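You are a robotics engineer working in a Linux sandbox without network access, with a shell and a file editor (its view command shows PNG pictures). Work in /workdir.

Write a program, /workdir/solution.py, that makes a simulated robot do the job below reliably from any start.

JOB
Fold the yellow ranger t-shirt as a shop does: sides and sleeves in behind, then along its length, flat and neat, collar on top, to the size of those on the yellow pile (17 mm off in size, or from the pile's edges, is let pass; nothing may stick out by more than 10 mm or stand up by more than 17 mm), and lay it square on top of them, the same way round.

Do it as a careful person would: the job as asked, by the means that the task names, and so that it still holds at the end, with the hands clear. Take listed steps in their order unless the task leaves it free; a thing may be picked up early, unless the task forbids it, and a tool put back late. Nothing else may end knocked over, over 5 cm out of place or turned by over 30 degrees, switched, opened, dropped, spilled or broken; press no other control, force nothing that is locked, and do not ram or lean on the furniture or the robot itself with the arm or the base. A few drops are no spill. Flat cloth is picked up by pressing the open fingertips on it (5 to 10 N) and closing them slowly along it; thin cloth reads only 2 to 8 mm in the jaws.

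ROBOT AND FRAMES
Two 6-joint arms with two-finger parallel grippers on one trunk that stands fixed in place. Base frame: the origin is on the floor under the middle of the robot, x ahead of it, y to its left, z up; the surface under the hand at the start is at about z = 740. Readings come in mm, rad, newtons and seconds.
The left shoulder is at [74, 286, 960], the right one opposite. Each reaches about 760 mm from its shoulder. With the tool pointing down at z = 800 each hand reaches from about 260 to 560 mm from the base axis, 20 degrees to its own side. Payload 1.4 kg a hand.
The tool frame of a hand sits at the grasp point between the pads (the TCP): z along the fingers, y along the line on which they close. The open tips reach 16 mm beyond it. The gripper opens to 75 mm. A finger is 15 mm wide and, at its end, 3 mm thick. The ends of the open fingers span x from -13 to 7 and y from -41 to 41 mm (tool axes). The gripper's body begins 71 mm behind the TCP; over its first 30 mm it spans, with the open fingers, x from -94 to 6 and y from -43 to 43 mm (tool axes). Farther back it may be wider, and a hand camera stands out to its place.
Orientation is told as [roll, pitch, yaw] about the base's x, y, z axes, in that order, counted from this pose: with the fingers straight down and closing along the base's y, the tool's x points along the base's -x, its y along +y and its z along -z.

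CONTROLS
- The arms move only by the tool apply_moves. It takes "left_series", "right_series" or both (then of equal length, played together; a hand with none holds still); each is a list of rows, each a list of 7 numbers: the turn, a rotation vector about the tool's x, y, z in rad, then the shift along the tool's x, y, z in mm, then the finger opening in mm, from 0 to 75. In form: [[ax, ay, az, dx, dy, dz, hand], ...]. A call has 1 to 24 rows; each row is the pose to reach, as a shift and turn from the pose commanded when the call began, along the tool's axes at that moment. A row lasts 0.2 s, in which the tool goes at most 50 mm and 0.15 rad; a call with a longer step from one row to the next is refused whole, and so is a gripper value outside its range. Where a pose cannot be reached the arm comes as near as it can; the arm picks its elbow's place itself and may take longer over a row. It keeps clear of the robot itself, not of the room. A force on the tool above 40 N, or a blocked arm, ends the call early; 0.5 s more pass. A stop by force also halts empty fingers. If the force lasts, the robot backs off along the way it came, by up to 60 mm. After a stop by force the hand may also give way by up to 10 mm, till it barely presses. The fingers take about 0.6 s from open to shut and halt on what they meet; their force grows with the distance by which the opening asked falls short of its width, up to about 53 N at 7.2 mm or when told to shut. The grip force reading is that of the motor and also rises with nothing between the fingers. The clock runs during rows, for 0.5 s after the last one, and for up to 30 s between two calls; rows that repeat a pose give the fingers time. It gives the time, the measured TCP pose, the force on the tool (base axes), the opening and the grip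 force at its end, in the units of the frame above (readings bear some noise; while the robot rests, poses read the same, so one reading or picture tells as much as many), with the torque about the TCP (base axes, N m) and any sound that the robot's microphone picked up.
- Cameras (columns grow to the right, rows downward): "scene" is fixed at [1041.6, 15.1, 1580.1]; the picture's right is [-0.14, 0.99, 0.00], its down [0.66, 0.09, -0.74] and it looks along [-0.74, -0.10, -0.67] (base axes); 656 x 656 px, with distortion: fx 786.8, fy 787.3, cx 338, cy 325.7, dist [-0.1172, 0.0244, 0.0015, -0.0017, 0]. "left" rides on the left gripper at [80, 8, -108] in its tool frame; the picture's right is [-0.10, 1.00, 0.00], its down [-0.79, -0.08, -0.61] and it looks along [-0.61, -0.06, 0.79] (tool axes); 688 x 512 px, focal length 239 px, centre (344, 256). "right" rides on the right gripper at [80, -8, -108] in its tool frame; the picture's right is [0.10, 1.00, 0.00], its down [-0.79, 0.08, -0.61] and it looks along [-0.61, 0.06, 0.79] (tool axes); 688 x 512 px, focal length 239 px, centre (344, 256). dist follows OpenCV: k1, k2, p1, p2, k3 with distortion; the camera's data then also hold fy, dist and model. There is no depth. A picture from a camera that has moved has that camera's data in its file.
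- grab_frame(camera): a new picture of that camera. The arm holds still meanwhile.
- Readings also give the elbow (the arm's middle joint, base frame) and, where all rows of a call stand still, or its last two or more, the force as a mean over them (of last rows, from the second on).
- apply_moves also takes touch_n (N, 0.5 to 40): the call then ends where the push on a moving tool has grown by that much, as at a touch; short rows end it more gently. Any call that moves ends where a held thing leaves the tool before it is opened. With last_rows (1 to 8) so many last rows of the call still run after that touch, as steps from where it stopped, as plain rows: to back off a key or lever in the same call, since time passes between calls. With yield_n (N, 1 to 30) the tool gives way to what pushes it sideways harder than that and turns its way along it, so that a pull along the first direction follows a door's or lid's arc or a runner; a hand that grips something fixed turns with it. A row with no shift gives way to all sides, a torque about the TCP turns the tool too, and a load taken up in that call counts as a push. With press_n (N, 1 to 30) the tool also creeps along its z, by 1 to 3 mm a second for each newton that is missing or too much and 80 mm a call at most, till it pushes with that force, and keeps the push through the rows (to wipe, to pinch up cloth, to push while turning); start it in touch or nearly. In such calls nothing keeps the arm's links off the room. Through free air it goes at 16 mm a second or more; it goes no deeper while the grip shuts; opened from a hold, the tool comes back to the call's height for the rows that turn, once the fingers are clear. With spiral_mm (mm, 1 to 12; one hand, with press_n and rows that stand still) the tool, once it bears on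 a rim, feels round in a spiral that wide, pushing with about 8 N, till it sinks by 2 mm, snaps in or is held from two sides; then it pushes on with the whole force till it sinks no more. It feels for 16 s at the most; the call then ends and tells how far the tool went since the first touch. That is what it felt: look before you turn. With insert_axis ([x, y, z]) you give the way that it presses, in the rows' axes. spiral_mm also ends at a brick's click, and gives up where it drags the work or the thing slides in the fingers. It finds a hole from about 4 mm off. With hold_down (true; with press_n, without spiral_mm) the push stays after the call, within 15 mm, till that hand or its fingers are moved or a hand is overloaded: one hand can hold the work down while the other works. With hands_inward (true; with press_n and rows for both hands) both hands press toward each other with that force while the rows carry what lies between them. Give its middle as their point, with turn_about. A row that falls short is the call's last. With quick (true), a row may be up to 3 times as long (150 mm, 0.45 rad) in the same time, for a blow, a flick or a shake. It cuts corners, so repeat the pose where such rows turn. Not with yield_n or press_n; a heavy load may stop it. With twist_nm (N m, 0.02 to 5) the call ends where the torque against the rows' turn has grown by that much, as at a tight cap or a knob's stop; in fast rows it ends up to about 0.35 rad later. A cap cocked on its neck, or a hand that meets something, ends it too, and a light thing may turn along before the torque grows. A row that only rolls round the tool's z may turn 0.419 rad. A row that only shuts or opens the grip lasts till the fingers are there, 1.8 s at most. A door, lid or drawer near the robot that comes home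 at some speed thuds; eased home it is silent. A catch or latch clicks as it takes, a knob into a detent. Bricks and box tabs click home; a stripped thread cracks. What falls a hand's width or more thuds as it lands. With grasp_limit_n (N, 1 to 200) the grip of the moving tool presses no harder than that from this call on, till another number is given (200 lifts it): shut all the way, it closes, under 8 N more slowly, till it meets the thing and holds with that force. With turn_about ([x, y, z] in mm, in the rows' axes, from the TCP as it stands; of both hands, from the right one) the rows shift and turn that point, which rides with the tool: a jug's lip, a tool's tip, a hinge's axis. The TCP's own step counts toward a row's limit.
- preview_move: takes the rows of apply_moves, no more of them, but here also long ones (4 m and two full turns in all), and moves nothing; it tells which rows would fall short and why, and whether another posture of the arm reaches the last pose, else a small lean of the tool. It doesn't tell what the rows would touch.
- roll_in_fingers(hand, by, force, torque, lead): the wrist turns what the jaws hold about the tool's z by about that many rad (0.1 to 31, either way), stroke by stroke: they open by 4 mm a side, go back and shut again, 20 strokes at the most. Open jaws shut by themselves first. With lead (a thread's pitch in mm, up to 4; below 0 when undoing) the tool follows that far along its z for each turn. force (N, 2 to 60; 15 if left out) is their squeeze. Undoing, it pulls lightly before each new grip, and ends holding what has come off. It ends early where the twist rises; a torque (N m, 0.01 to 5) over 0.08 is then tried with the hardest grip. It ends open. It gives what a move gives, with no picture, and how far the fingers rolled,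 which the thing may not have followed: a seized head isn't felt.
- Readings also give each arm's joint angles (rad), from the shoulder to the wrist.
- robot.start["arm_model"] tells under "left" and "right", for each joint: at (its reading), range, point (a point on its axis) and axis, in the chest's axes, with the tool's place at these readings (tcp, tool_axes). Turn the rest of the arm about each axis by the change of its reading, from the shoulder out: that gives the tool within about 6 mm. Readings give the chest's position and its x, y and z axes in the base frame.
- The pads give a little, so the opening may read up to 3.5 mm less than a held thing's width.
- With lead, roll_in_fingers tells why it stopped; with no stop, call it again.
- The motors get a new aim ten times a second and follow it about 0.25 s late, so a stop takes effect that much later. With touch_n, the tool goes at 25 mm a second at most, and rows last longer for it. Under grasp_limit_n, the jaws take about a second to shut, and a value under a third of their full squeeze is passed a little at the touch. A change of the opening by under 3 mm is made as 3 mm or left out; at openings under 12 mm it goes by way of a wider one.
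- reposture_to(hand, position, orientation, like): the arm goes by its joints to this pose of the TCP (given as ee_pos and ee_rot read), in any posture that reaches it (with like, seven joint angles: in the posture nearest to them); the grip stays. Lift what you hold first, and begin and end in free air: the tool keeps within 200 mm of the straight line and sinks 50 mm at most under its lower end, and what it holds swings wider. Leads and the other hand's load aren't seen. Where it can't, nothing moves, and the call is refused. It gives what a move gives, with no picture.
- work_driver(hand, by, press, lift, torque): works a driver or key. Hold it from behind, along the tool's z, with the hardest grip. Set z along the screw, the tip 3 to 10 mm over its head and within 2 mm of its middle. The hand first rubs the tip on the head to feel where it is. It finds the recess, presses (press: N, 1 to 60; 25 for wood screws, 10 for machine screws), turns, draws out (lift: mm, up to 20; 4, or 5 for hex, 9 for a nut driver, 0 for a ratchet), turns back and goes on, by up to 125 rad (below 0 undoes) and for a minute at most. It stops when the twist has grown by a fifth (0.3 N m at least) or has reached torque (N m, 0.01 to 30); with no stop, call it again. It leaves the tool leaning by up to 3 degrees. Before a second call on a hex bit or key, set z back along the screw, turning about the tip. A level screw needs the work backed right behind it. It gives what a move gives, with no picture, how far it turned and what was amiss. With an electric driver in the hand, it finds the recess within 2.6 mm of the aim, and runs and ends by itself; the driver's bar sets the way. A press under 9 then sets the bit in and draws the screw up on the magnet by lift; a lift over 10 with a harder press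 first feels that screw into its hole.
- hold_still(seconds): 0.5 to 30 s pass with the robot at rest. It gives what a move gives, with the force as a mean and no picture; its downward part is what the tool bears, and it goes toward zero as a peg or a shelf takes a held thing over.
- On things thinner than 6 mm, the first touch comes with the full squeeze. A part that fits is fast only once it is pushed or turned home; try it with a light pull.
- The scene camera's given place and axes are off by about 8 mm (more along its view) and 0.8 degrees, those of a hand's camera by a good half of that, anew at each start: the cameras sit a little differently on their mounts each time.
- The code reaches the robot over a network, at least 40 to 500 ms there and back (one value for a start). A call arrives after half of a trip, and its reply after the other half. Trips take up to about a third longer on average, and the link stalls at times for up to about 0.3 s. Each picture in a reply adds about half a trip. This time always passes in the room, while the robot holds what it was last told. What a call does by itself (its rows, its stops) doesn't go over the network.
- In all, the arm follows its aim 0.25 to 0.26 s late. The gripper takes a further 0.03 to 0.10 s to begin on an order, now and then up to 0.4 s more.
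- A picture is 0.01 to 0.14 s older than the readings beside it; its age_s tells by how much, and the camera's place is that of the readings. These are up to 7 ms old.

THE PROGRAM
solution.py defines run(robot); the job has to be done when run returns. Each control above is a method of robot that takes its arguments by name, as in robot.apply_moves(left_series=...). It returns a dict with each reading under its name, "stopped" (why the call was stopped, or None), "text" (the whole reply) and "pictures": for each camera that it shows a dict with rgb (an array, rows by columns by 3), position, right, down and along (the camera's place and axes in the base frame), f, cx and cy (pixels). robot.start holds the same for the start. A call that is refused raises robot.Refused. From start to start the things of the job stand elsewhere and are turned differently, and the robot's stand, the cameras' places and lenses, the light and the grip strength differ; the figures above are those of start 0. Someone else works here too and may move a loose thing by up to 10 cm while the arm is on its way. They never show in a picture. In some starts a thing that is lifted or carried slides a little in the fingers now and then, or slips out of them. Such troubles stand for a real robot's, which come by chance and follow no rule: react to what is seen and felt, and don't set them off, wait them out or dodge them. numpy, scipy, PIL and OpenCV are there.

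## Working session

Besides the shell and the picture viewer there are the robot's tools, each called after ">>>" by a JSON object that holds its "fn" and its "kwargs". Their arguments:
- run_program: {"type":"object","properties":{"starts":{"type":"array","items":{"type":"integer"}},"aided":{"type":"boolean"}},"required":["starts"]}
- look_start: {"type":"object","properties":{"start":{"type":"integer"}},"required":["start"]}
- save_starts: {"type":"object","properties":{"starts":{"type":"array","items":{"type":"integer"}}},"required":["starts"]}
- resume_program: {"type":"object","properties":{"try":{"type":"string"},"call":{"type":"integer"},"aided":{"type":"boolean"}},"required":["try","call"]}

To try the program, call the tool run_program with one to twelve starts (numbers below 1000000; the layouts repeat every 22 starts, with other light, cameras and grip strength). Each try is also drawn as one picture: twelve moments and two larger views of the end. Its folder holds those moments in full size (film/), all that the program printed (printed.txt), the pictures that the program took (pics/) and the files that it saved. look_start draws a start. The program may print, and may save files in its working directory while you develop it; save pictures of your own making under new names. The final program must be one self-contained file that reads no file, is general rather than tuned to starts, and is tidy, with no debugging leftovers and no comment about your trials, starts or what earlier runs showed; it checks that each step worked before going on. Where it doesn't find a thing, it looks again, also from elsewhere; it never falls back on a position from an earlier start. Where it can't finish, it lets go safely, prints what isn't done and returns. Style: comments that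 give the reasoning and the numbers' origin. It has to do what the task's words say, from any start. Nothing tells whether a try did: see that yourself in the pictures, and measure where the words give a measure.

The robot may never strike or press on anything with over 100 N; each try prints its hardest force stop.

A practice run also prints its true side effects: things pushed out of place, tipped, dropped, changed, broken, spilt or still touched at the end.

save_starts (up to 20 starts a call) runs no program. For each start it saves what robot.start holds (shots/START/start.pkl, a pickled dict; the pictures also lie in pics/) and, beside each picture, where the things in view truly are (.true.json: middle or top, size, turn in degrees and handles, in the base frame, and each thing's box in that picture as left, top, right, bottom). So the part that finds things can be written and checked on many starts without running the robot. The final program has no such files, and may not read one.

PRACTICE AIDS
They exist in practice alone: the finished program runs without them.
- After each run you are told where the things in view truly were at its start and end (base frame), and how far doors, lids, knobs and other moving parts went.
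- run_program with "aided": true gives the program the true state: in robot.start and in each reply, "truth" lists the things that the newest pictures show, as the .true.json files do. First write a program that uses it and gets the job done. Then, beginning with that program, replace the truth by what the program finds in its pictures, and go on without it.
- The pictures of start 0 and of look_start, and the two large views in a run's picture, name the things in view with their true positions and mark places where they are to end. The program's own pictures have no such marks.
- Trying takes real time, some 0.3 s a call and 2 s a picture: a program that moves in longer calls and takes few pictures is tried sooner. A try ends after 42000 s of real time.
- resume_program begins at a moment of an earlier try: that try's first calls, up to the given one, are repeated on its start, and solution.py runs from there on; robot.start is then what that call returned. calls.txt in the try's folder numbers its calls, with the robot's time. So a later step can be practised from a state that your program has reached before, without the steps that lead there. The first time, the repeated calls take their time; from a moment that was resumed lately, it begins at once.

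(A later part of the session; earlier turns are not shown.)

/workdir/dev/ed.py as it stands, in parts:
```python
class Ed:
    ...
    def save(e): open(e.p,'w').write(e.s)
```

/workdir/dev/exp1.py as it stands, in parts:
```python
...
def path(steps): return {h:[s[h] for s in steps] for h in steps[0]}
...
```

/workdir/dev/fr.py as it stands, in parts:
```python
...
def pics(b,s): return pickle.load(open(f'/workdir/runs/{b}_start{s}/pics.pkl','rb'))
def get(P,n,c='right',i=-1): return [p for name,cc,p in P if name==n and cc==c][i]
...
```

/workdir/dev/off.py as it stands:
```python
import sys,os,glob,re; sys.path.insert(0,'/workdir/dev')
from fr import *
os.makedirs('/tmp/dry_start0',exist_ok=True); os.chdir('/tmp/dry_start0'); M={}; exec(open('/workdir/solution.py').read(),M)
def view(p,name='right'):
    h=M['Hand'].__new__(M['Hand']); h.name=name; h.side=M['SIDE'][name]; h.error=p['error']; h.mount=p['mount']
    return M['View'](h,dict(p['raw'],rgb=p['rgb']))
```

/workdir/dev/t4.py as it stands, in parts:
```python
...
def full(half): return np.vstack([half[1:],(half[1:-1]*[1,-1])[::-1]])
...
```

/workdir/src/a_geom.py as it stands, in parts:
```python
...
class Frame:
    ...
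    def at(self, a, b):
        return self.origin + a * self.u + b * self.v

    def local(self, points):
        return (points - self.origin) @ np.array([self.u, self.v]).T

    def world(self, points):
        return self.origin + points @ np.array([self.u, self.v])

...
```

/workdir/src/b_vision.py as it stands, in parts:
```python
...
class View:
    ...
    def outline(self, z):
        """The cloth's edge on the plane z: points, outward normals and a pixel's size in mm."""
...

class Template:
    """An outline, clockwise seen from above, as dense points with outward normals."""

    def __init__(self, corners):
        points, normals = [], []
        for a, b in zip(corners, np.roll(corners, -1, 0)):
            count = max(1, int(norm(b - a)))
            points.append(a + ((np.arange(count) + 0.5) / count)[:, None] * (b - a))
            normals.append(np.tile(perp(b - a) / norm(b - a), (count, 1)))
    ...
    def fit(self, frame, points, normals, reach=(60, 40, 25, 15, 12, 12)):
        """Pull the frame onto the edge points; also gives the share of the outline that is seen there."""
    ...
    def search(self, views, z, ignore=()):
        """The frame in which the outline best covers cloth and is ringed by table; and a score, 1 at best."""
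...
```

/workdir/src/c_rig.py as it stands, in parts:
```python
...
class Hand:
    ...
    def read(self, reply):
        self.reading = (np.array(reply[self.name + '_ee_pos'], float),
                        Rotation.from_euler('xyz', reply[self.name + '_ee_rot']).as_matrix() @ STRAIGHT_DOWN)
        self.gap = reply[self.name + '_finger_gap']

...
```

View /workdir/dev/m.png

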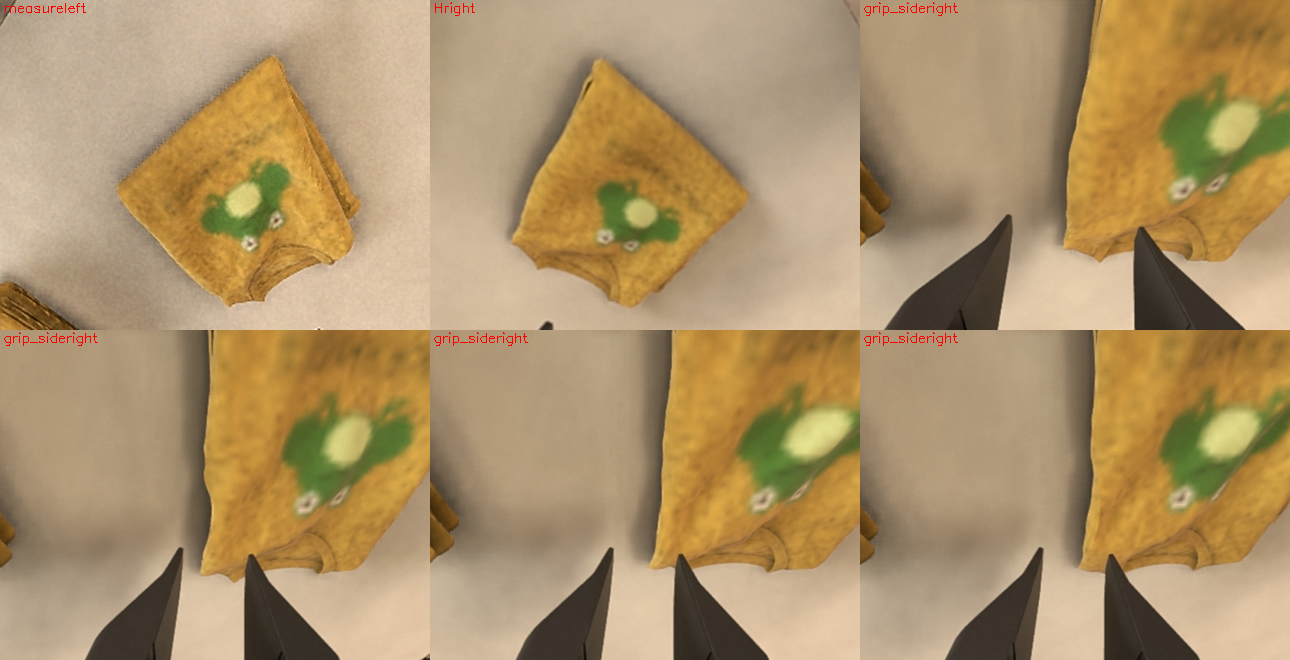

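```bash
cd /workdir; cat > dev/lat.py <<'E'
import glob,re,ast,sys,numpy as np
rows=[]
for b in sys.argv[1:]:
  for d in sorted(glob.glob(f'/workdir/runs/{b}_start*')):
    T=open(d+'/log.txt').read(); s=d.split('start')[1]
    if 'TRUE H ' not in T: continue
    x,y,t=map(float,re.findall(r'strip \((\S+),(\S+) (\S+)\)',T)[-1]); t=np.radians(t+180); v=np.array([-np.sin(t),np.cos(t)]); B=lambda p:(np.array(p)[...,:2]-[x,y])@v
    G=lambda n:[ast.literal_eval(z) for z in re.findall(r'TRUE '+n+r' top \S+ c (\S+) own (\S+) neck (\S+)',T)[-1]]
    hem=lambda n:B(G(n)[1][:2]).mean(); nk=lambda n:B(G(n)[2]); f=lambda z:np.array(eval(z))
    H=T[T.index('STATE fold_in_half'):]; hs=re.findall(r'fold_in_half \| l (\S+) e (\S+) .*\| r (\S+) e (\S+)',H); k=[i for i,m in enumerate(hs) if f(m[0])[0]>380]
    h0=[B(f(hs[k[0]][i])) for i in(0,2)]; h1=[B(f(hs[k[-1]][i])) for i in(0,2)]
    pl=B(f(re.findall(r'pinch \|(?: l) (\S+)',H[:H.index('drawn')])[-2])); pr=B(f(re.findall(r'pinch \|.* r (\S+)',H[:H.index('drawn')])[-2]))
    r=[hem('halfH')-hem('R'),hem('H')-hem('R'),nk('halfH')-nk('R'),nk('H')-nk('R'),pl,pr,*h0,*h1,(sum(h1)-pl-pr)/2,nk('H')-nk('R')-hem('H')+hem('R'),nk('pat')-nk('R') if 0 else 0]; rows.append(r)
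    print(b,s,'s%2s'%re.search(r' side (-?1)',T)[1],'hem shift %3.0f %3.0f | neck shift %3.0f %3.0f | pinch %3.0f %3.0f half %3.0f %3.0f end %3.0f %3.0f | hands shift %3.0f | upper-lower %3.0f'%tuple(r[:-1]))
print(np.mean(rows,0).round(1),np.std(rows,0).round(1))
E
python3 dev/lat.py 044 045
```

```text
044 5610 s 1 hem shift   4   6 | neck shift   6 -17 | pinch  66 -65 half  90 -85 end  87 -81 | hands shift   2 | upper-lower -23
044 5615 s-1 hem shift  -9  -8 | neck shift   0  -0 | pinch  75 -65 half  94 -88 end  92 -88 | hands shift  -3 | upper-lower   8
044 5622 s-1 hem shift  -7  -8 | neck shift   0  -6 | pinch  71 -67 half  91 -88 end  88 -88 | hands shift  -2 | upper-lower   2
044 5625 s 1 hem shift  15  15 | neck shift  18  27 | pinch  62 -73 half  87 -87 end  86 -86 | hands shift   5 | upper-lower  12
044 5641 s-1 hem shift  -1  -2 | neck shift   3  -5 | pinch  71 -70 half  92 -92 end  91 -92 | hands shift  -1 | upper-lower  -3
044 5651 s-1 hem shift  11   8 | neck shift  -0 -21 | pinch  70 -69 half  88 -93 end  88 -90 | hands shift  -1 | upper-lower -29
044 5652 s 1 hem shift   2   1 | neck shift   2  -4 | pinch  70 -66 half  92 -84 end  91 -84 | hands shift   1 | upper-lower  -4
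044 5653 s-1 hem shift  -1  -2 | neck shift  -0  -1 | pinch  70 -68 half  90 -88 end  88 -88 | hands shift  -1 | upper-lower   0
044 5657 s-1 hem shift -10 -10 | neck shift  -1  -0 | pinch  72 -66 half  91 -90 end  89 -86 | hands shift  -1 | upper-lower  10
044 5661 s 1 hem shift  17  16 | neck shift   9  15 | pinch  72 -83 half  94 -96 end  93 -94 | hands shift   5 | upper-lower  -1
044 5668 s 1 hem shift  -5  -1 | neck shift  11  11 | pinch  70 -65 half  93 -86 end  93 -85 | hands shift   2 | upper-lower  12
045 5678 s 1 hem shift  -8  -8 | neck shift -21 -21 | pinch  67 -63 half  93 -88 end  91 -88 | hands shift  -1 | upper-lower -13
045 5679 s-1 hem shift  -6  -3 | neck shift   3  -3 | pinch  71 -65 half  87 -86 end  86 -86 | hands shift  -3 | upper-lower   0
045 5682 s-1 hem shift  -5  -5 | neck shift   0   5 | pinch  66 -66 half  88 -87 end  87 -85 | hands shift   1 | upper-lower  10
045 5687 s 1 hem shift   1   3 | neck shift   5  25 | pinch  65 -64 half  87 -84 end  86 -85 | hands shift   0 | upper-lower  22
045 5702 s 1 hem shift  11  15 | neck shift   4  19 | pinch  63 -64 half  84 -80 end  84 -79 | hands shift   3 | upper-lower   4
045 5707 s-1 hem shift   2   1 | neck shift  -2  -8 | pinch  66 -64 half  87 -86 end  87 -84 | hands shift   0 | upper-lower -10
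045 5708 s-1 hem shift   3   4 | neck shift  -0   4 | pinch  69 -64 half  89 -85 end  89 -84 | hands shift   0 | upper-lower  -1
045 5714 s 1 hem shift -22 -19 | neck shift   1   2 | pinch  71 -71 half  95 -91 end  93 -89 | hands shift   2 | upper-lower  21
045 5728 s 1 hem shift  -2   2 | neck shift   3   3 | pinch  64 -64 half  86 -82 end  84 -81 | hands shift   1 | upper-lower   1
045 5733 s 1 hem shift   3   2 | neck shift  -7  -5 | pinch  64 -62 half  85 -85 end  84 -84 | hands shift  -1 | upper-lower  -8
045 5737 s-1 hem shift   0   1 | neck shift  -8  -2 | pinch  68 -67 half  88 -92 end  88 -91 | hands shift  -2 | upper-lower  -2
045 5738 s 1 hem shift  -8  -8 | neck shift  -1 -14 | pinch  68 -66 half  89 -88 end  88 -83 | hands shift   2 | upper-lower  -6
[ -0.7   0.1   1.2   0.1  68.2 -66.8  89.5 -87.5  88.5 -86.1   0.5   0.
   0. ] [ 8.8  8.4  7.1 12.6  3.2  4.2  3.   3.6  2.9  3.6  2.2 11.9  0. ]
```

```bash
cd /workdir; cat > dev/low.py <<'E'
import sys,ast; sys.path.insert(0,'/workdir/dev')
from off import *
Frame,Template=M['Frame'],M['Template']; ims=[]; rows=[]
for b in sys.argv[1:]:
  for d in sorted(glob.glob(f'/workdir/runs/{b}_start*')):
    T=open(d+'/log.txt').read(); s=d.split('start')[1]
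    if 'TRUE H ' not in T: continue
    P=pics(b,s); x,y,t,l,w=map(float,re.findall(r'strip \((\S+),(\S+) (\S+)\) (\d+) x (\d+)',T)[-1]); strip=Frame((x,y),np.radians(t))
    G=lambda n:[np.array(ast.literal_eval(z)) for z in re.findall(r'TRUE '+n+r' top \S+ c (\S+) own (\S+) neck (\S+)',T)[-1]]
    d0,d1=strip.local(G('R')[1][:2,:2]),strip.local(G('halfH')[1][:2,:2]); sh=(d1-d0).mean(0); an=lambda d:np.degrees(np.arctan((d[0]-d[1])[0]/-(d[0]-d[1])[1]))
    E=[]; im=np.full((260,280,3),255,np.uint8)
    for c,sd,p in(('left',1,get(P,'fold_in_half','left')),('right',-1,get(P,'halfH'))):
        pts,nr,_=view(p,c).outline(744); q=strip.local(pts); n=strip.local(nr+strip.origin)
        use=(abs(q-[190,0])<[100,140]).all(1)&(-sd*n[:,1]>-0.5); E.append((pts[use],nr[use]))
        for z,u in zip(q,use): cv2.circle(im,(int(140+z[1]),int(z[0]-110)),0,((255,0,0) if sd>0 else (0,0,255)) if u else (170,170,170))
    f,seen=Template(np.array([(0,1),(430,1),(430,-1),(0,-1)])*[1,w/2]).fit(Frame(strip.at(150,0),strip.angle),*map(np.vstack,zip(*E)))
    c=strip.local(f.world(np.array([(200,w/2),(0,w/2),(0,-w/2),(200,-w/2)]))); cv2.polylines(im,[np.c_[140+c[:,1],c[:,0]-110].astype(np.int32)],False,(0,200,0),1); cv2.putText(im,s,(100,120),0,0.5,0,1); ims.append(im)
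    o=strip.local(f.origin); rows.append([*(o-sh),np.degrees(f.angle-strip.angle)-an(d1)+an(d0)]); print(s,'true',sh.round(),round(an(d1)-an(d0),1),'seen',o.round(),round(np.degrees(f.angle-strip.angle),1),round(seen,2))
print(np.mean(rows,0).round(1),np.std(rows,0).round(1)); save(ims,6)
E
python3 dev/low.py 044 045
```

```text
5610 true [151.  -4.] 0.0 seen [155. -11.] 2.2 0.27
5615 true [147.   9.] -0.7 seen [149.   2.] -0.5 0.28
5622 true [148.   7.] -0.8 seen [146.   3.] -0.3 0.36
5625 true [148. -15.] -0.4 seen [154. -33.] 0.4 0.28
5641 true [152.   1.] 0.0 seen [149.   3.] 0.6 0.28
5651 true [152. -11.] 0.7 seen [153. -16.] 1.6 0.3
5652 true [159.  -2.] -3.3 seen [160. -22.] 0.6 0.27
5653 true [154.   1.] -0.0 seen [152.   5.] -0.6 0.28
5657 true [158.  10.] -1.0 seen [156.  16.] -1.4 0.24
5661 true [152. -17.] -2.3 seen [149. -16.] -1.9 0.35
5668 true [154.   5.] -3.4 seen [150.   0.] -3.8 0.3
5678 true [147.   8.] -2.2 seen [144.  -6.] -1.8 0.29
5679 true [150.   6.] -0.0 seen [146.  11.] -2.6 0.28
5682 true [150.   5.] -2.5 seen [146.   4.] -1.3 0.34
5687 true [149.  -1.] -0.9 seen [144.  -5.] -0.1 0.31
5702 true [151. -11.] 0.0 seen [148. -18.] 1.6 0.28
5707 true [153.  -2.] 1.0 seen [147.   1.] -0.1 0.27
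5708 true [150.  -3.] 1.5 seen [144.  -5.] 0.1 0.28
5714 true [146.  22.] -1.4 seen [141.  21.] -2.3 0.31
5728 true [154.   2.] -0.6 seen [148.  -1.] -1.9 0.29
5733 true [148.  -3.] 0.6 seen [144.  -7.] 0.9 0.28
5737 true [151.  -0.] 0.7 seen [145.   1.] 2.2 0.28
5738 true [153.   8.] 0.7 seen [151.  11.] 0.4 0.34
[-2.3 -3.3  0.3] [3.1 6.7 1.3]
```

View /workdir/dev/m.png

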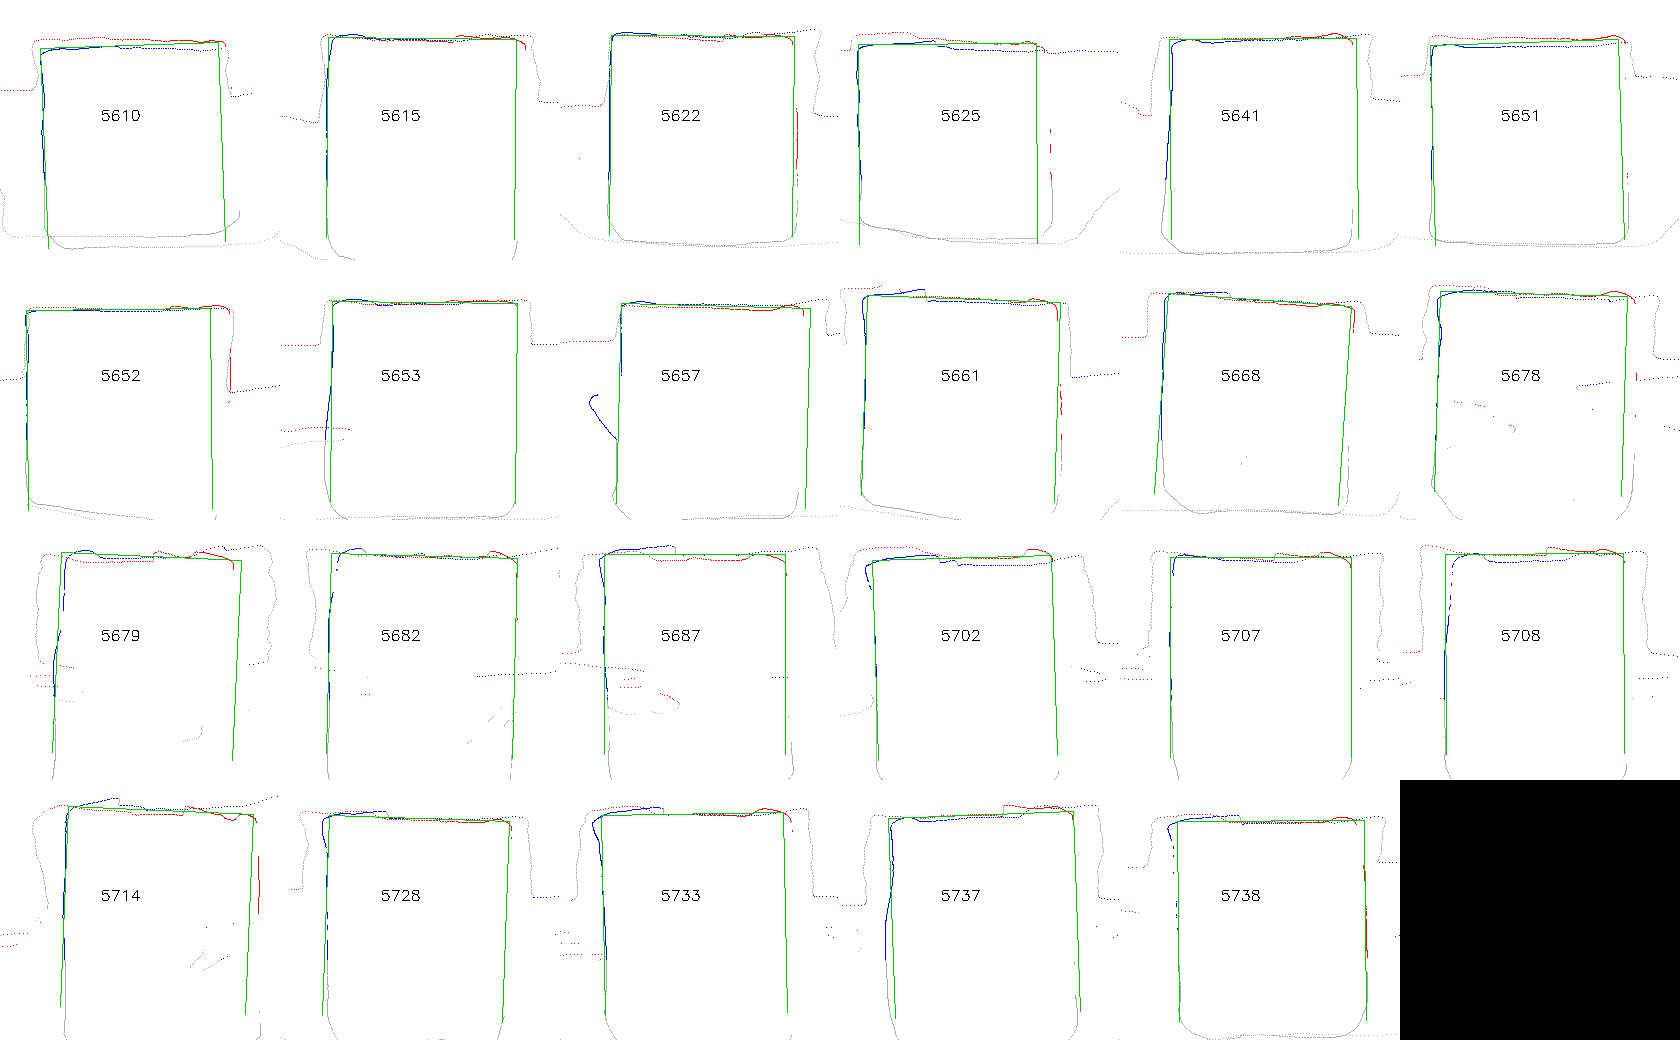

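```bash
cd /workdir; ls; wc -l src/*.py; cat build.sh; cat src/d_job.py
```

```text
build.sh
callno.sh
dev
pics
res.sh
runs
shots
solution.py
src
start0
   171 src/a_geom.py
   263 src/b_vision.py
   264 src/c_rig.py
   291 src/c_rig_043.py
   592 src/d_job.py
   387 src/d_job_024.py
   412 src/d_job_026.py
   458 src/d_job_027.py
   452 src/d_job_028.py
   452 src/d_job_032.py
   458 src/d_job_035.py
   446 src/d_job_037.py
   447 src/d_job_038.py
   459 src/d_job_040.py
   474 src/d_job_041.py
   466 src/d_job_043.py
   585 src/d_job_044.py
    93 src/dev.py
    96 src/hybrid.py
    43 src/lab.py
    16 src/look_test.py
    14 src/prev_test.py
   458 src/push_test.py
   454 src/stiff_test.py
  8251 total
# build.sh main.py : development build
cd /workdir; cat src/a_geom.py src/b_vision.py src/c_rig.py src/dev.py "$@" > solution.py
# ----------------------------------------------------------------------- job

def jaws(hand, frame, place, z, opening=0, share=1):
    """The station that holds a packet's side, with its lower fingertip at a place in the frame.

    The hand leans 55 degrees, which leaves the cloth almost level, and points 55 degrees
    inward, which keeps its camera clear of the packet and of the trunk."""
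    k = np.r_[frame.at(*place), z, frame.angle, unit(frame.angle - hand.side * rad(55)) * rad(55) * share]
    k[:3] -= hand.side * pose_of(k)[1][:, 1] * opening / 2
    return k


class Job:
    def __init__(self, robot):
        self.rig = Rig(robot)
        self.views = [View(hand, robot.start['pictures'][hand.name]) for hand in self.rig.hands]
        self.pile = self.home = None
        self.pile_top = PILE_TOP

    # ---- finding things

    def find_shirt(self):
        """Find the spread shirt, and calibrate both hands on it."""
        rig = self.rig
        guess = SPREAD.search(self.views[:2], TABLE)[0].at(220, 0)
        for spot in (np.clip(guess, (380, -200), (540, 200)), (450, 0), (450, 200), (450, -200)):
            for hand in rig.hands:
                hand.recalibrate(NO_ERROR)
            views = [rig.look(hand, np.array(spot, float), rad(-75 * hand.side)) for hand in rig.hands]
            shirt, score = SPREAD.search(views, TABLE)
            D.say('search', shirt, score)  #dev
            if score < 0.5:
                continue
            shirt = calibrate(views, shirt)
            # Views from several sides and heights tell the joints' offsets apart.
            for hand in rig.hands[::-1]:
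                for a, b, yaw, distance in ((200, 0, 45, 440), (60, 120, 10, 270), (320, 150, -60, 270)):
                    views.append(rig.look(hand, shirt.at(a, b * hand.side), rad(yaw * hand.side), distance))
            shirt = calibrate(views, shirt)
            outlines = [view.outline(TABLE)[:2] for view in views]
            seen = SPREAD.fit(shirt, *map(np.vstack, zip(*outlines)), reach=())[1]
            # A view that disagrees means that the shirt was moved meanwhile.
            agree = min(SPREAD.agreement(shirt, *outline) for outline in outlines)
            D.say('shirt', shirt, 'seen', seen, 'agree', agree)  #dev
            if seen > 0.85 and agree > 0.6:
                self.shirt, self.views = shirt, self.views[:2] + views
                self.taken = shirt.world((SHIRT - [220, 0]) * 1.1 + [220, 0])
                return
        raise Failed('the spread shirt was not found')

    def find_pile(self, expected=None):
        """Find the pile and the way its collars point, if need be near the frame expected for its middle."""
        z, ignore = self.pile_top - 12, [self.taken]
        spot = (expected or ON_PILE.search(self.views, z, ignore)[0]).origin
        for spot, yaw in ((spot, 0), (spot, -50), ((400, -450), 50), ((400, -650), 0)):
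            view = self.rig.look(self.rig.right, np.array(spot, float), rad(yaw), 380, z)
            rough, score = ON_PILE.search([view], z, ignore)
            if score > 0.5 and norm(rough.origin - spot) > 40:
                view = self.rig.look(self.rig.right, rough.origin, rad(yaw), 380, z)
                rough, score = ON_PILE.search([view], z, ignore)
            printed = view.print_middle(rough.origin, self.pile_top)
            D.say('pile search', rough, score, printed)  #dev
            if score < 0.6 or printed is None:
                continue
            points, normals, _ = view.outline(z)
            near = (abs(rough.local(points)) < 140).all(1) & ((normals * (points - rough.origin)).sum(1) > 50)
            try:
                pile = Oblong(points[near], normals[near], rough.angle)
                # The print lies off the middle, away from the collar.
                pile = Oblong(points[near], normals[near], expected.angle if expected else bearing(pile.middle.origin - printed))
            except Failed:
                continue
            D.say('pile', pile, pile.local(printed).round())  #dev
            if (abs([pile.length, pile.width] - FOLDED) < 32).all():
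                self.pile, self.printed = pile, printed
                return
        raise Failed('no neat pile is to be seen')

    def find_things(self):
        self.find_shirt()
        self.find_pile()

    def shirt_edge(self, view, z, xy, reach):
        """Points and normals of the cloth's edge round a place, without those of the pile."""
        points, normals, _ = view.outline(z)
        off_pile = np.ones(len(points), bool)
        for height in (TABLE, (TABLE + PILE_TOP) / 2, PILE_TOP):
            q = self.pile.local(view.on_plane(view.edge, height)) - [FOLDED[0] / 2, 0]
            off_pile &= (abs(q) > FOLDED / 2 + 15).any(1)
        keep = off_pile & (norm(points - xy) < reach)
        return points[keep], normals[keep]

    def measure(self, name, expected, length, z, looks):
        """The outline of the strip or the packet, which must have about that length and the pile's width.

        Each group of looks, (hand, yaw), is judged together; the next is for looking again."""
        xy = expected.at(length / 2, 0)
        for group in looks:
            edges = [self.shirt_edge(self.rig.look(hand, xy, yaw, z=z), z, xy, length / 2 + 120) for hand, yaw in group]
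            try:
                found = Oblong(*map(np.vstack, zip(*edges)), expected.angle)
                each = [Oblong(*edge, expected.angle).middle.origin for edge in edges]
                if len(edges) > 1: D.say('each', [Oblong(*e, expected.angle) for e in edges])  #dev
            except Failed:
                continue
            D.say(name, found, [(round(found.side_at(a, 1)), round(found.side_at(a, -1))) for a in (40, length / 2, length - 50)])  #dev
            # The cloth's thickness alone sets two views about 10 mm apart.
            agreed = norm(each[0] - each[-1]) < 20 or group is looks[-1]
            if agreed and abs(found.length - length) < 45 and abs(found.width - FOLDED[1]) < 45:
                return found
            xy = found.middle.origin
        raise Failed('the folded shirt has not come out in shape')

    def measure_strip(self):
        yaw = (self.shirt.angle - rad(30)) % np.pi - rad(60)
        return self.measure('strip', self.shirt, 430, TABLE + 5, [[(self.rig.right, yaw)], [(self.rig.left, -yaw)]])

    def measure_packet(self):
        # A thick packet looks skewed from one side, so both hands look.
        looks = [[(hand, -hand.side * rad(yaw)) for hand in self.rig.hands] for yaw in (30, -20)]
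        return self.measure('packet', self.shirt, 215, TABLE + 10, looks)

    # ---- folding

    def fold_line(self, side):
        """The least awkward grips on one side's fold line: their strain, side, and a station for each hand."""
        rig, shirt = self.rig, self.shirt
        total, grips = 0, {}
        # Each hand grips as near its end of the line, as square to it and as upright as it can.
        for hand, places in zip((rig.right, rig.left)[::side], ((40, 50, 60, 70), (380, 365, 350, 335))):
            options = []
            for a, twist, lean in product(places, rad([0, 15, 30]), rad(np.arange(-24, 41, 4))):
                yaw = shirt.angle + side * twist
                k = np.r_[shirt.at(a, side * FOLD_LINE), TABLE, yaw, lean * unit(yaw)]
                beyond = -min(0, hand.slack(k), hand.clearance(moved(k, z=-25)))
                options.append((abs(a - places[0]) / 100 + twist + 2 * lean**2 + 20 * beyond, k))
            strain, grips[hand] = min(options, key=lambda option: option[0])
            total += strain
        return total, side, grips

    def pinch_up(self, hand, k, opening, anchor=np.zeros(2), least=2.4):
        """Pinch, and try again wider and harder while the jaws read less than the layers wanted."""
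        for more in range(4):
            self.rig.pinch({hand: k}, opening + 3 * more, anchor, press=7 + more)
            if hand.gap >= least:
                return
            self.rig.play({hand: [(hand.key, opening)] * 2})
        raise Failed('the fingers got no hold of the cloth')

    def approach_shirt(self):
        """Choose the first fold line and bring the hem's hand over it, making sure that the shirt still lies there."""
        rig = self.rig
        for _ in range(3):
            _, self.side, grips = min(map(self.fold_line, (1, -1)))
            self.hem_hand, self.collar_hand = hand, _ = grips
            D.say('side', self.side, [(self.shirt.local(k[:2]).round(), np.degrees(k[3:]).round()) for k in grips.values()])  #dev
            k = grips[hand]
            rig.park(self.collar_hand)
            rig.jump(hand, hand.station(k[:2], TABLE + 60, k[3], k[4:]))
            points, normals = self.shirt_edge(rig.view(hand), TABLE, k[:2], 350)
            D.say('THERE', len(points), np.mean(SPREAD.match(self.shirt, points, normals)[0] < 15))  #dev
            if np.sum(SPREAD.match(self.shirt, points, normals)[0] < 15) > 0.5 * len(points):
                return grips
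            self.find_things()
        raise Failed('the shirt does not stay where it was seen')

    def lay_face_down(self, grips, inward, aside):
        """Lift the shirt by its fold line till it hangs, and lay it out from the free sleeve on.

        It is laid across the table, where both hands reach all of it."""
        rig, shirt, side = self.rig, self.shirt, self.side
        a_hem, a_collar = (shirt.local(k[:2])[0] for k in grips.values())
        half, middle = (a_collar - a_hem) / 2, sum(grips.values())[:2] / 2
        pile_edge = max(self.pile.at(a, FOLDED[1] / 2)[1] for a in (0, FOLDED[0]))
        self.work_y = max(0, pile_edge + 272)
        angle = rad(80) * side
        laid = Frame(np.array([490, self.work_y + 5]) - 215 * unit(angle), angle)
        back = side * laid.v
        # The jaws hold 23 mm of cloth, which fall outward when they open.
        end = laid.at(a_hem + half, 0) - back * (FOLD_LINE - 23)
        hang = end + 370 * back

        def both(steps):
            ways = {hand: [] for hand in grips}
            for xy, share, height in steps:
                yaw = shirt.angle + share * (angle - shirt.angle)
                if 0 < share < 1:
                    # The hem hangs down beside its hand, and must not brush the trunk's beam.
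                    xy = np.maximum(xy, [BEAM_EDGE[0] + 45 + (half + a_hem) * np.cos(yaw), -np.inf])
                for hand, end_a, lean in zip(grips, (-half - 3 * share, half + 3 * share),
                                             ((grips[self.hem_hand][4:] + aside) * (1 - share), np.zeros(2))):
                    ways[hand].append(hand.station(xy + end_a * unit(yaw), TABLE + height,
                                                   grips[hand][3] + yaw - shirt.angle, lean))
            return ways

        rig.go(both([(middle + 10 * inward, 0, 50), (middle + 40 * inward, 0.15, 180),
                     ((middle + hang) / 2 + 25 * inward, 0.55, 320), (hang - 45 * back, 0.9, 365), (hang, 1, 365)]),
               speed=170, dwell=2)
        D.say('held', *[hand.gap for hand in grips]); D.shot(rig, 'hangS', 'scene')  #dev
        holding = min(hand.gap for hand in grips) > 1
        rig.go(both([(hang + (end + 15 * back - hang) * s, 1, 10 + 310 * (1 - s)) for s in (0.1, 0.25, 0.5, 0.75, 1)]
                    + [(end, 1, 3)]))
        rig.release(rig.hands, -back, sweep=12)
        self.shirt = laid
        if not holding:
            raise Failed('the shirt slipped out of the fingers')

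    def measure_turned(self):
        """Measure the shirt on its face; gives how far the outline of its open half is out of shape at most."""
        rig, side = self.rig, self.side
        xy = self.shirt.at(215, 140 * side)
        for hand in rig.right, rig.left:
            points, normals = self.shirt_edge(rig.look(hand, xy, self.shirt.angle - side * np.pi / 2, z=TABLE + 2), TABLE + 2, xy, 400)
            D.name('S')  #dev
            open_half = side * self.shirt.local(points)[:, 1] > -45
            shirt, seen = SPREAD.fit(self.shirt, points[open_half], normals[open_half])
            q, n = shirt.local(points) * [1, side], shirt.local(normals + shirt.origin) * [1, side]
            crease = q[(abs(q[:, 0] - 205) < 185) & (n[:, 1] < -0.7) & (q[:, 1] < 0)]
            sleeve = q[(abs(q[:, 0] - 340) < 60) & (q[:, 1] < 300)]
            if seen > 0.2 and min(len(crease), len(sleeve)) > 15:
                break
        else:
            raise Failed('the turned shirt is not to be seen')
        self.shirt = shirt
        # A finger may hide part of the crease, so the points nearest to each end are taken.
        self.crease = np.array([-np.median(crease[np.argsort(abs(crease[:, 0] - a))[:45], 1]) for a in (70, 340)])
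        self.sleeve_tip = sleeve[sleeve[:, 1] > sleeve[:, 1].max() - 4].mean(0)
        out_of_shape = cKDTree(q).query(SPREAD.points[SPREAD.points[:, 1] > 30])[0].max()
        D.say('after S', shirt, 'seen', seen, 'first', np.round(self.crease), 'tip', self.sleeve_tip.round(), 'OUT', round(out_of_shape))  #dev
        return out_of_shape

    def turn_over(self):
        """Pick the shirt up along one fold line and lay it down on its face: that side ends behind."""
        rig, grips = self.rig, self.approach_shirt()
        side, hem_hand, collar_hand = self.side, self.hem_hand, self.collar_hand
        # The near hand leans out of the way of the other arm.
        k, aside = grips[hem_hand], side * self.shirt.v * rad(35)
        self.pinch_up(hem_hand, k, 46)
        rig.go({hem_hand: [hem_hand.station(hem_hand.key[:2], TABLE + 15, k[3], k[4:] + aside)]})
        k = grips[collar_hand]
        rig.jump(collar_hand, collar_hand.station(k[:2], TABLE + 60, k[3], k[4:]))
        self.pinch_up(collar_hand, k, 46)
        self.lay_face_down(grips, -side * self.shirt.v, aside)
        # Small wrinkles are pulled out by the later folds. The limit eases as the tries run out.
        limits = (24, 32, 45)
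        limits = D.var('REDO', limits)  #dev
        for tries, limit in enumerate(limits):
            if tries:
                self.lay_again()
            if self.measure_turned() < limit and (abs(self.crease - 92) < 28).all():
< truncated lines 289-380 >
...d.side * strip.v * rad(33) + strip.u * rad(tilt), level)

        held, empty = {}, rig.hands
        rig.bring({hand: station(hand, 425, TABLE + 60) for hand in rig.hands})
        # One fingertip lands on the shoulder, the other on the table, some 3 mm lower.
        # The hand's true tilt is known to a few degrees only, so further tries vary it.
        for dip, depth in ((4, 32), (2, 42), (8, 36), (0, 38), (5, 48)):
            for hand in empty:
                offset = rig.view(hand).edge_beyond(strip.at(425, across[hand]), strip.u, TABLE + 2)
                D.say('edge', hand.name, offset)  #dev
                held[hand] = 425 + (offset or 0) - depth
            rig.pinch({hand: station(hand, held[hand] + 20, TABLE + 1, level=True, wider=0, tilt=-dip) for hand in empty}, 40, -strip.u)
            empty = [hand for hand in empty if hand.gap < 1.4]
            if not empty:
                break
            rig.play({hand: [(hand.key, 40)] * 2 for hand in empty})
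            rig.go({hand: [moved(hand.key, z=30), station(hand, 425, TABLE + 60)] for hand in empty})
        else:
            raise Failed('the fingers got no hold of the shoulders')
        # Lifting draws the strip nearer, so that the hem comes well within reach. Then the
        # hands go over low: a sleeve that can hang free may swing out to the side.
        low = 75
        low = D.var('LOW', low)  #dev
        way = ((25, 85), (85, 170), (45, low + 45), (0, low + 10), (-60, low), (-130, low + 3))
        rig.go({hand: [station(hand, a + da, TABLE + z) for da, z in way] for hand, a in held.items()}, speed=120)
        drawn = [rig.view(hand).edge_beyond(strip.at(70, 0), -strip.u, TABLE, reach=90) for hand in rig.hands]
        D.name('halfH')  #dev
        D.say('drawn', drawn)  #dev
        hem = 70 - np.mean([x for x in drawn if x is not None] or [-80])
        # The point at 390 comes to lie on the hem: that gives the pile's length, with the collar beyond the hem.
        way = ((70, low, 3), (15, min(53, low - 15), 8), (0, 18, 10))
        rig.go({hand: [station(hand, hem + 390 - a + da, TABLE + z, tilt=tilt) for da, z, tilt in way]
                for hand, a in held.items()}, speed=120)
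        rig.release(rig.hands, -strip.u, sweep=22, opening=30)
        self.shirt = Frame(strip.at(hem + 220, 0), ahead)

    # ---- onto the pile

    def carrying_ease(self, middle):
        """How well both hands reach the packet's sides on a pile with that middle."""
        fold = Frame(middle.at(-107, 0), middle.angle)
        return min(hand.ease([jaws(hand, fold, (HELD_AT, b * hand.side), PILE_TOP + 10, 35) for b in (58, 120)]
                             + [jaws(hand, fold, (80, 55 * hand.side), PILE_TOP + 90)]) for hand in self.rig.hands)

    def choose_dock(self, home, left_limit):
        """The place for the pile's middle that both hands reach after the shortest and straightest push."""
        if self.carrying_ease(home) > 0.08:
            return home
        arcs = [(length + 1200 * slip**2 + 200 * swing**2, length, slip, swing) for length, slip, swing in product(
            range(40, 400, 20), rad(np.arange(-20, 21, 5)), rad(np.arange(-48, 49, 8))) if abs(swing) < length / 220]
        for _, length, slip, swing in sorted(arcs):
            dock = Frame(home.origin + length * perp(unit(home.angle + swing / 2 + slip)), home.angle + swing)
            if dock.origin[0] >= min(home.origin[0], 345) and dock.origin[1] < left_limit and self.carrying_ease(dock) > 0.14:
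                return dock
        raise Failed('the pile cannot be brought within reach of both hands')

    def push_pile(self, end):
        """Push the pile's middle sideways toward a frame, with both open fingers low on its side, and find it again."""
        rig, hand, start = self.rig, self.rig.right, self.pile.middle
        swing = wrap(end.angle - start.angle)
        along, across = Frame(start.origin, start.angle + swing / 2).local(end.origin)
        face = -np.sign(across)
        # The fingers straddle the line on which the table's friction acts; it has a lever of some 80 mm against turning.
        a = np.clip((80**2 * swing + face * FOLDED[1] / 2 * along) / across - 8, -50, 35)

        def beside(way, share, gap=0, z=0):
            now, over = between(start, end, share), 0
            for _ in range(3):
                k = np.r_[now.at(a, face * (FOLDED[1] / 2 - 2 + gap + over)), TABLE + 3 + face + z,
                          now.angle + face * way[0], -face * now.v * way[1]]
                if face < 0:
                    k = hand.within_reach(k)
                # A hand that has to lean over a far pile meets its top edge first.
                over = 55 * max(0, face * k[4:] @ now.v)
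            return moved(k, z=25 * abs(k[4:] @ now.u))

        def reached(way):
            return list(takewhile(lambda share: hand.ease([beside(way, share)]) > -0.02, np.linspace(0, 1, 9)))

        # The fingers' straight edges face the pile as far as the wrist can turn. Their other
        # edges sweep out to the hand's body, so with those the hand leans well back.
        way = (np.pi / 2, 0)
        if face > 0 and max(reached(way), default=0) < min(1, 45 / abs(across)):
            way = (-np.pi / 2, rad(40))
        shares = reached(way)
        if len(shares) < 2:
            raise Failed("the pile's side is out of reach")
        D.say('PUSH', start, end, 'a', round(a), 'way', np.degrees(way), 'to', shares[-1], 'lean', np.degrees(beside(way, 0, 28)[4:]).round())  #dev
        rig.jump(hand, hand.within_reach(beside(way, 0, 28, 100)))
        rig.go({hand: [beside(way, 0, 28, 10)]}, opening=75, speed=100)
        rig.go({hand: [beside(way, 0, 28), beside(way, 0, 5)]}, speed=60)
        # The joints' friction leaves the tips up to a centimetre off in height, and the lowest shirt is only 21 mm thick.
        rise = 0.6 * np.clip((hand.key - hand.where())[2], -8, 8)
        rig.go({hand: [beside(way, share, 0, rise) for share in shares[1:]]}, speed=80)
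        rig.go({hand: [beside(way, shares[-1], 30, 8), hand.within_reach(beside(way, shares[-1], 35, 110))]})
        self.pile.middle = between(start, end, shares[-1])
        self.find_pile(self.pile.middle)
        D.piles('pushed')  #dev

    def bring_pile_near(self):
        """Where both hands cannot reach over the pile, push it nearer for the time being."""
        self.packet = self.measure_packet()
        D.name('H')  #dev
        self.taken = self.packet.world(np.array([(-20, 120), (240, 120), (240, -120), (-20, -120)]))
        self.find_pile(self.pile.middle)
        self.home = self.pile.middle
        # The right hand needs some 90 mm between the two to get low beside the packet.
        dock = self.choose_dock(self.home, self.packet.middle.origin[1] - FOLDED[1] - 96)
        D.say('DOCK', self.home, dock)  #dev
        if dock is not self.home:
            self.push_pile(dock)

    def let_go_sides(self, held, frame, z):
        """The upper finger opens while the lower one stays, then that one is drawn out from under the edge."""
        off = {hand: hand.key - jaws(hand, frame, place, z) for hand, place in held.items()}
        self.rig.play({hand: [(off[hand] + jaws(hand, frame, place, z, width - 8), width) for width in (22, 38, 38)]
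                       for hand, place in held.items()})
        self.rig.go({hand: [hand.within_reach(off[hand] + jaws(hand, frame, place + [0, back * hand.side], z + rise, 30))
                            for back, rise in ((20, 0), (50, 3), (60, 10), (65, 60))] for hand, place in held.items()}, speed=120)

    def grip_side(self, hand):
        """Pinch both halves of one side of the packet; gives the place that is held."""
        rig, packet = self.rig, self.packet
        out = hand.side * packet.v
        edge = packet.at(HELD_AT, packet.side_at(HELD_AT, hand.side))
        # One fingertip lands on the packet, the other on the table, about a centimetre lower.
        for depth, step in ((42, 9), (44, 13), (48, 8), (42, 11)):
            opening = depth + 13
            attitude = hand.station(edge - (depth + 15) * out, TABLE + 20, packet.angle,
                                    -out * np.arctan2(step, opening), level=True)[3:]
            rig.jump(hand, np.r_[edge, TABLE + 70, attitude])
            edge = edge + (rig.view(hand).edge_beyond(edge, out, TABLE + 3) or 0) * out
            rig.pinch({hand: np.r_[edge - (depth - opening / 2) * out, TABLE + 4, attitude]}, opening, -out, step=step)
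            place = packet.local(edge - (depth - 4) * out)
            rig.go({hand: [hand.within_reach(jaws(hand, packet, place, TABLE + z, share=share))
                           for z, share in ((25, 0.5), (40, 0.9))]}, speed=100)
            # This gives the arm a fresh aim, free of what the push has added to it.
            rig.jump(hand, hand.key)
            rig.go({hand: [hand.within_reach(jaws(hand, packet, place, TABLE + 12))]}, speed=100)
            D.say('SIDE', hand.name[0], hand.gap)  #dev
            # The upper half alone reads under 5 mm in the jaws.
            if hand.gap > 4.9:
                return place
            self.let_go_sides({hand: place}, packet, TABLE + 12)
        raise Failed('the fingers got no hold of the folded shirt')

    def lay_on_pile(self):
        """Hang the packet from its sides near the collar, and lay it down on the pile from the fold on.

        It must not be dragged there: the pile's top shirt would go along."""
        rig, packet = self.rig, self.packet
        touch, rest, taut, ahead, bias = 10, 10, 6, -1, 4.5
        touch, rest, taut, ahead, bias = D.var('T', (touch, rest, taut, ahead, bias))  #dev
        rig.park(rig.left)
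        held = {hand: self.grip_side(hand) + [0, taut * hand.side] for hand in (rig.right, rig.left)}
        # The print gives the place of the pile's top shirt best. The left hand, reaching
        # far across, sags back by some 5 mm, which the turn makes up for.
        middle = Frame(self.printed - PRINT_AT * self.pile.u, self.pile.angle - rad(bias))
        self.goal = goal = Frame(middle.at(ahead - packet.length / 2, -sum(held.values())[1] / 2), middle.angle)

        def both(steps):
            return {hand: [hand.within_reach(jaws(hand, between(packet, goal, share), place - [behind, 0], z))
                           for share, behind, z in steps] for hand, place in held.items()}

        high = PILE_TOP + HELD_AT + 30
        rig.go(both([(0, 0, TABLE + 30), (0, 30, TABLE + 110), (0, 80, high), (0.33, 90, high), (0.67, 100, high),
                     (1, HELD_AT - 45, high)]), speed=130, dwell=3)
        D.shot(rig, 'hang', 'scene'); D.say('held', rig.left.gap, rig.right.gap)  #dev
        holding = min(hand.gap for hand in held) > 2
        rig.go(both([(1, (HELD_AT - touch) * s, PILE_TOP + rest + 8 + (HELD_AT - 15) * s) for s in (0.88, 0.7, 0.5, 0.25, 0.1)]), speed=100)
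        miss = {hand: np.clip((hand.key - hand.where())[:3], -8, 8) for hand in held}
        rig.go({hand: [moved(k, 0.7 * miss[hand][:2], 0.5 * miss[hand][2])]
                for hand, (k,) in both([(1, 0, PILE_TOP + rest)]).items()}, speed=60)
        D.say('AT', *[(goal.local(h.where()[:2]) - held[h]).round() for h in rig.hands], *[round(h.where()[2] - PILE_TOP) for h in rig.hands])  #dev
        # A finger that has met the pile early is eased off it.
        rig.go({hand: [moved(hand.key, z=max(0, (hand.where() - hand.key)[2] - 6))] for hand in held})
        self.let_go_sides(held, goal, PILE_TOP + rest)
        self.pile_top += 21
        if not holding:
            raise Failed('the folded shirt slipped out of the fingers')

    def pat_flat(self):
        """Press the air out of the folds with the open fingertips, and see that the pile is still neat."""
        rig, hand = self.rig, self.rig.right
        D.placed(self, 'one')  #dev
        spots = [(a, -55) for a in (166, 118, 70, 22)] + [(a, 55) for a in (22, 70, 118, 166)]
        stations = [moved(hand.station(self.goal.at(a, b), PILE_TOP + 62, self.goal.angle, level=True), z=-62) for a, b in spots]
        rig.jump(hand, moved(stations[0], z=60))
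        rig.go({hand: [moved(k, z=z) for k in stations for z in (50, 20, -2, 20, 50)]}, opening=50, speed=120)
        D.placed(self, 'pat')  #dev
        self.find_pile(self.pile.middle)

    def put_pile_back(self):
        """Push the pile home again, in as many goes as the wrist needs."""
        for _ in range(4):
            if not self.home or self.pile.middle.local(self.home.origin)[1] > -15:
                break
            self.push_pile(self.home)
        D.piles('end')  #dev
        if self.home and norm(self.pile.middle.origin - self.home.origin) > 45:
            raise Failed('the pile is not back in its place')

    def let_go(self):
        """Set down whatever the hands hold, and open them."""
        rig = self.rig
        shut = [hand for hand in rig.hands if hand.opening == 0]
        if shut:
            over_pile = any(norm(hand.key[:2] - self.pile.middle.origin) < 200 for hand in shut)
            z = (self.pile_top if over_pile else TABLE) + 20
            rig.go({hand: [hand.within_reach(moved(hand.key, z=min(0, z - hand.key[2])))] for hand in shut}, speed=80)
            rig.play({hand: [(hand.key, 40)] * 3 for hand in shut})

    def clear_hands(self):
        low = [hand for hand in self.rig.hands if hand.key[2] < self.pile_top + 60]
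        if low:
            self.rig.go({hand: [hand.within_reach(moved(hand.key, z=80))] for hand in low})
        for hand in self.rig.hands:
            self.rig.park(hand)


def carry_out(robot, steps):
    """Do the steps in turn; at the first that fails, say what is left undone."""
    for i, (step, _) in enumerate(steps):
        try:
            if D.skip(step): continue  #dev
            step()
        except (Failed, robot.Refused) as trouble:
            D.say(traceback.format_exc())  #dev
            print('Not done: %s. Reason: %s.' % (', '.join(name for _, name in steps[i:]), trouble))
            return False
    return True


def run(robot):
    job = Job(robot)
    job = D.begin(robot, job)  #dev
    done = carry_out(robot, [
        (job.find_things, 'finding the shirt and the pile'),
        (job.turn_over, 'folding the first side in'),
        (job.fold_second_side, 'folding the second side in'),
        (job.swing_round, 'turning the shirt round'),
        (job.fold_in_half, 'folding it along its length'),
        (job.bring_pile_near, 'getting at the pile'),
        (job.lay_on_pile, 'laying the shirt on the pile'),
        (job.pat_flat, 'leaving it flat and square')])
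    if not done:
        carry_out(robot, [(job.let_go, 'letting go'), (job.clear_hands, 'clearing the hands')])
    done &= carry_out(robot, [(job.put_pile_back, 'putting the pile back')])
    done &= carry_out(robot, [(job.clear_hands, 'clearing the hands')])
    if done:
        print('The shirt lies folded on the pile.')
```

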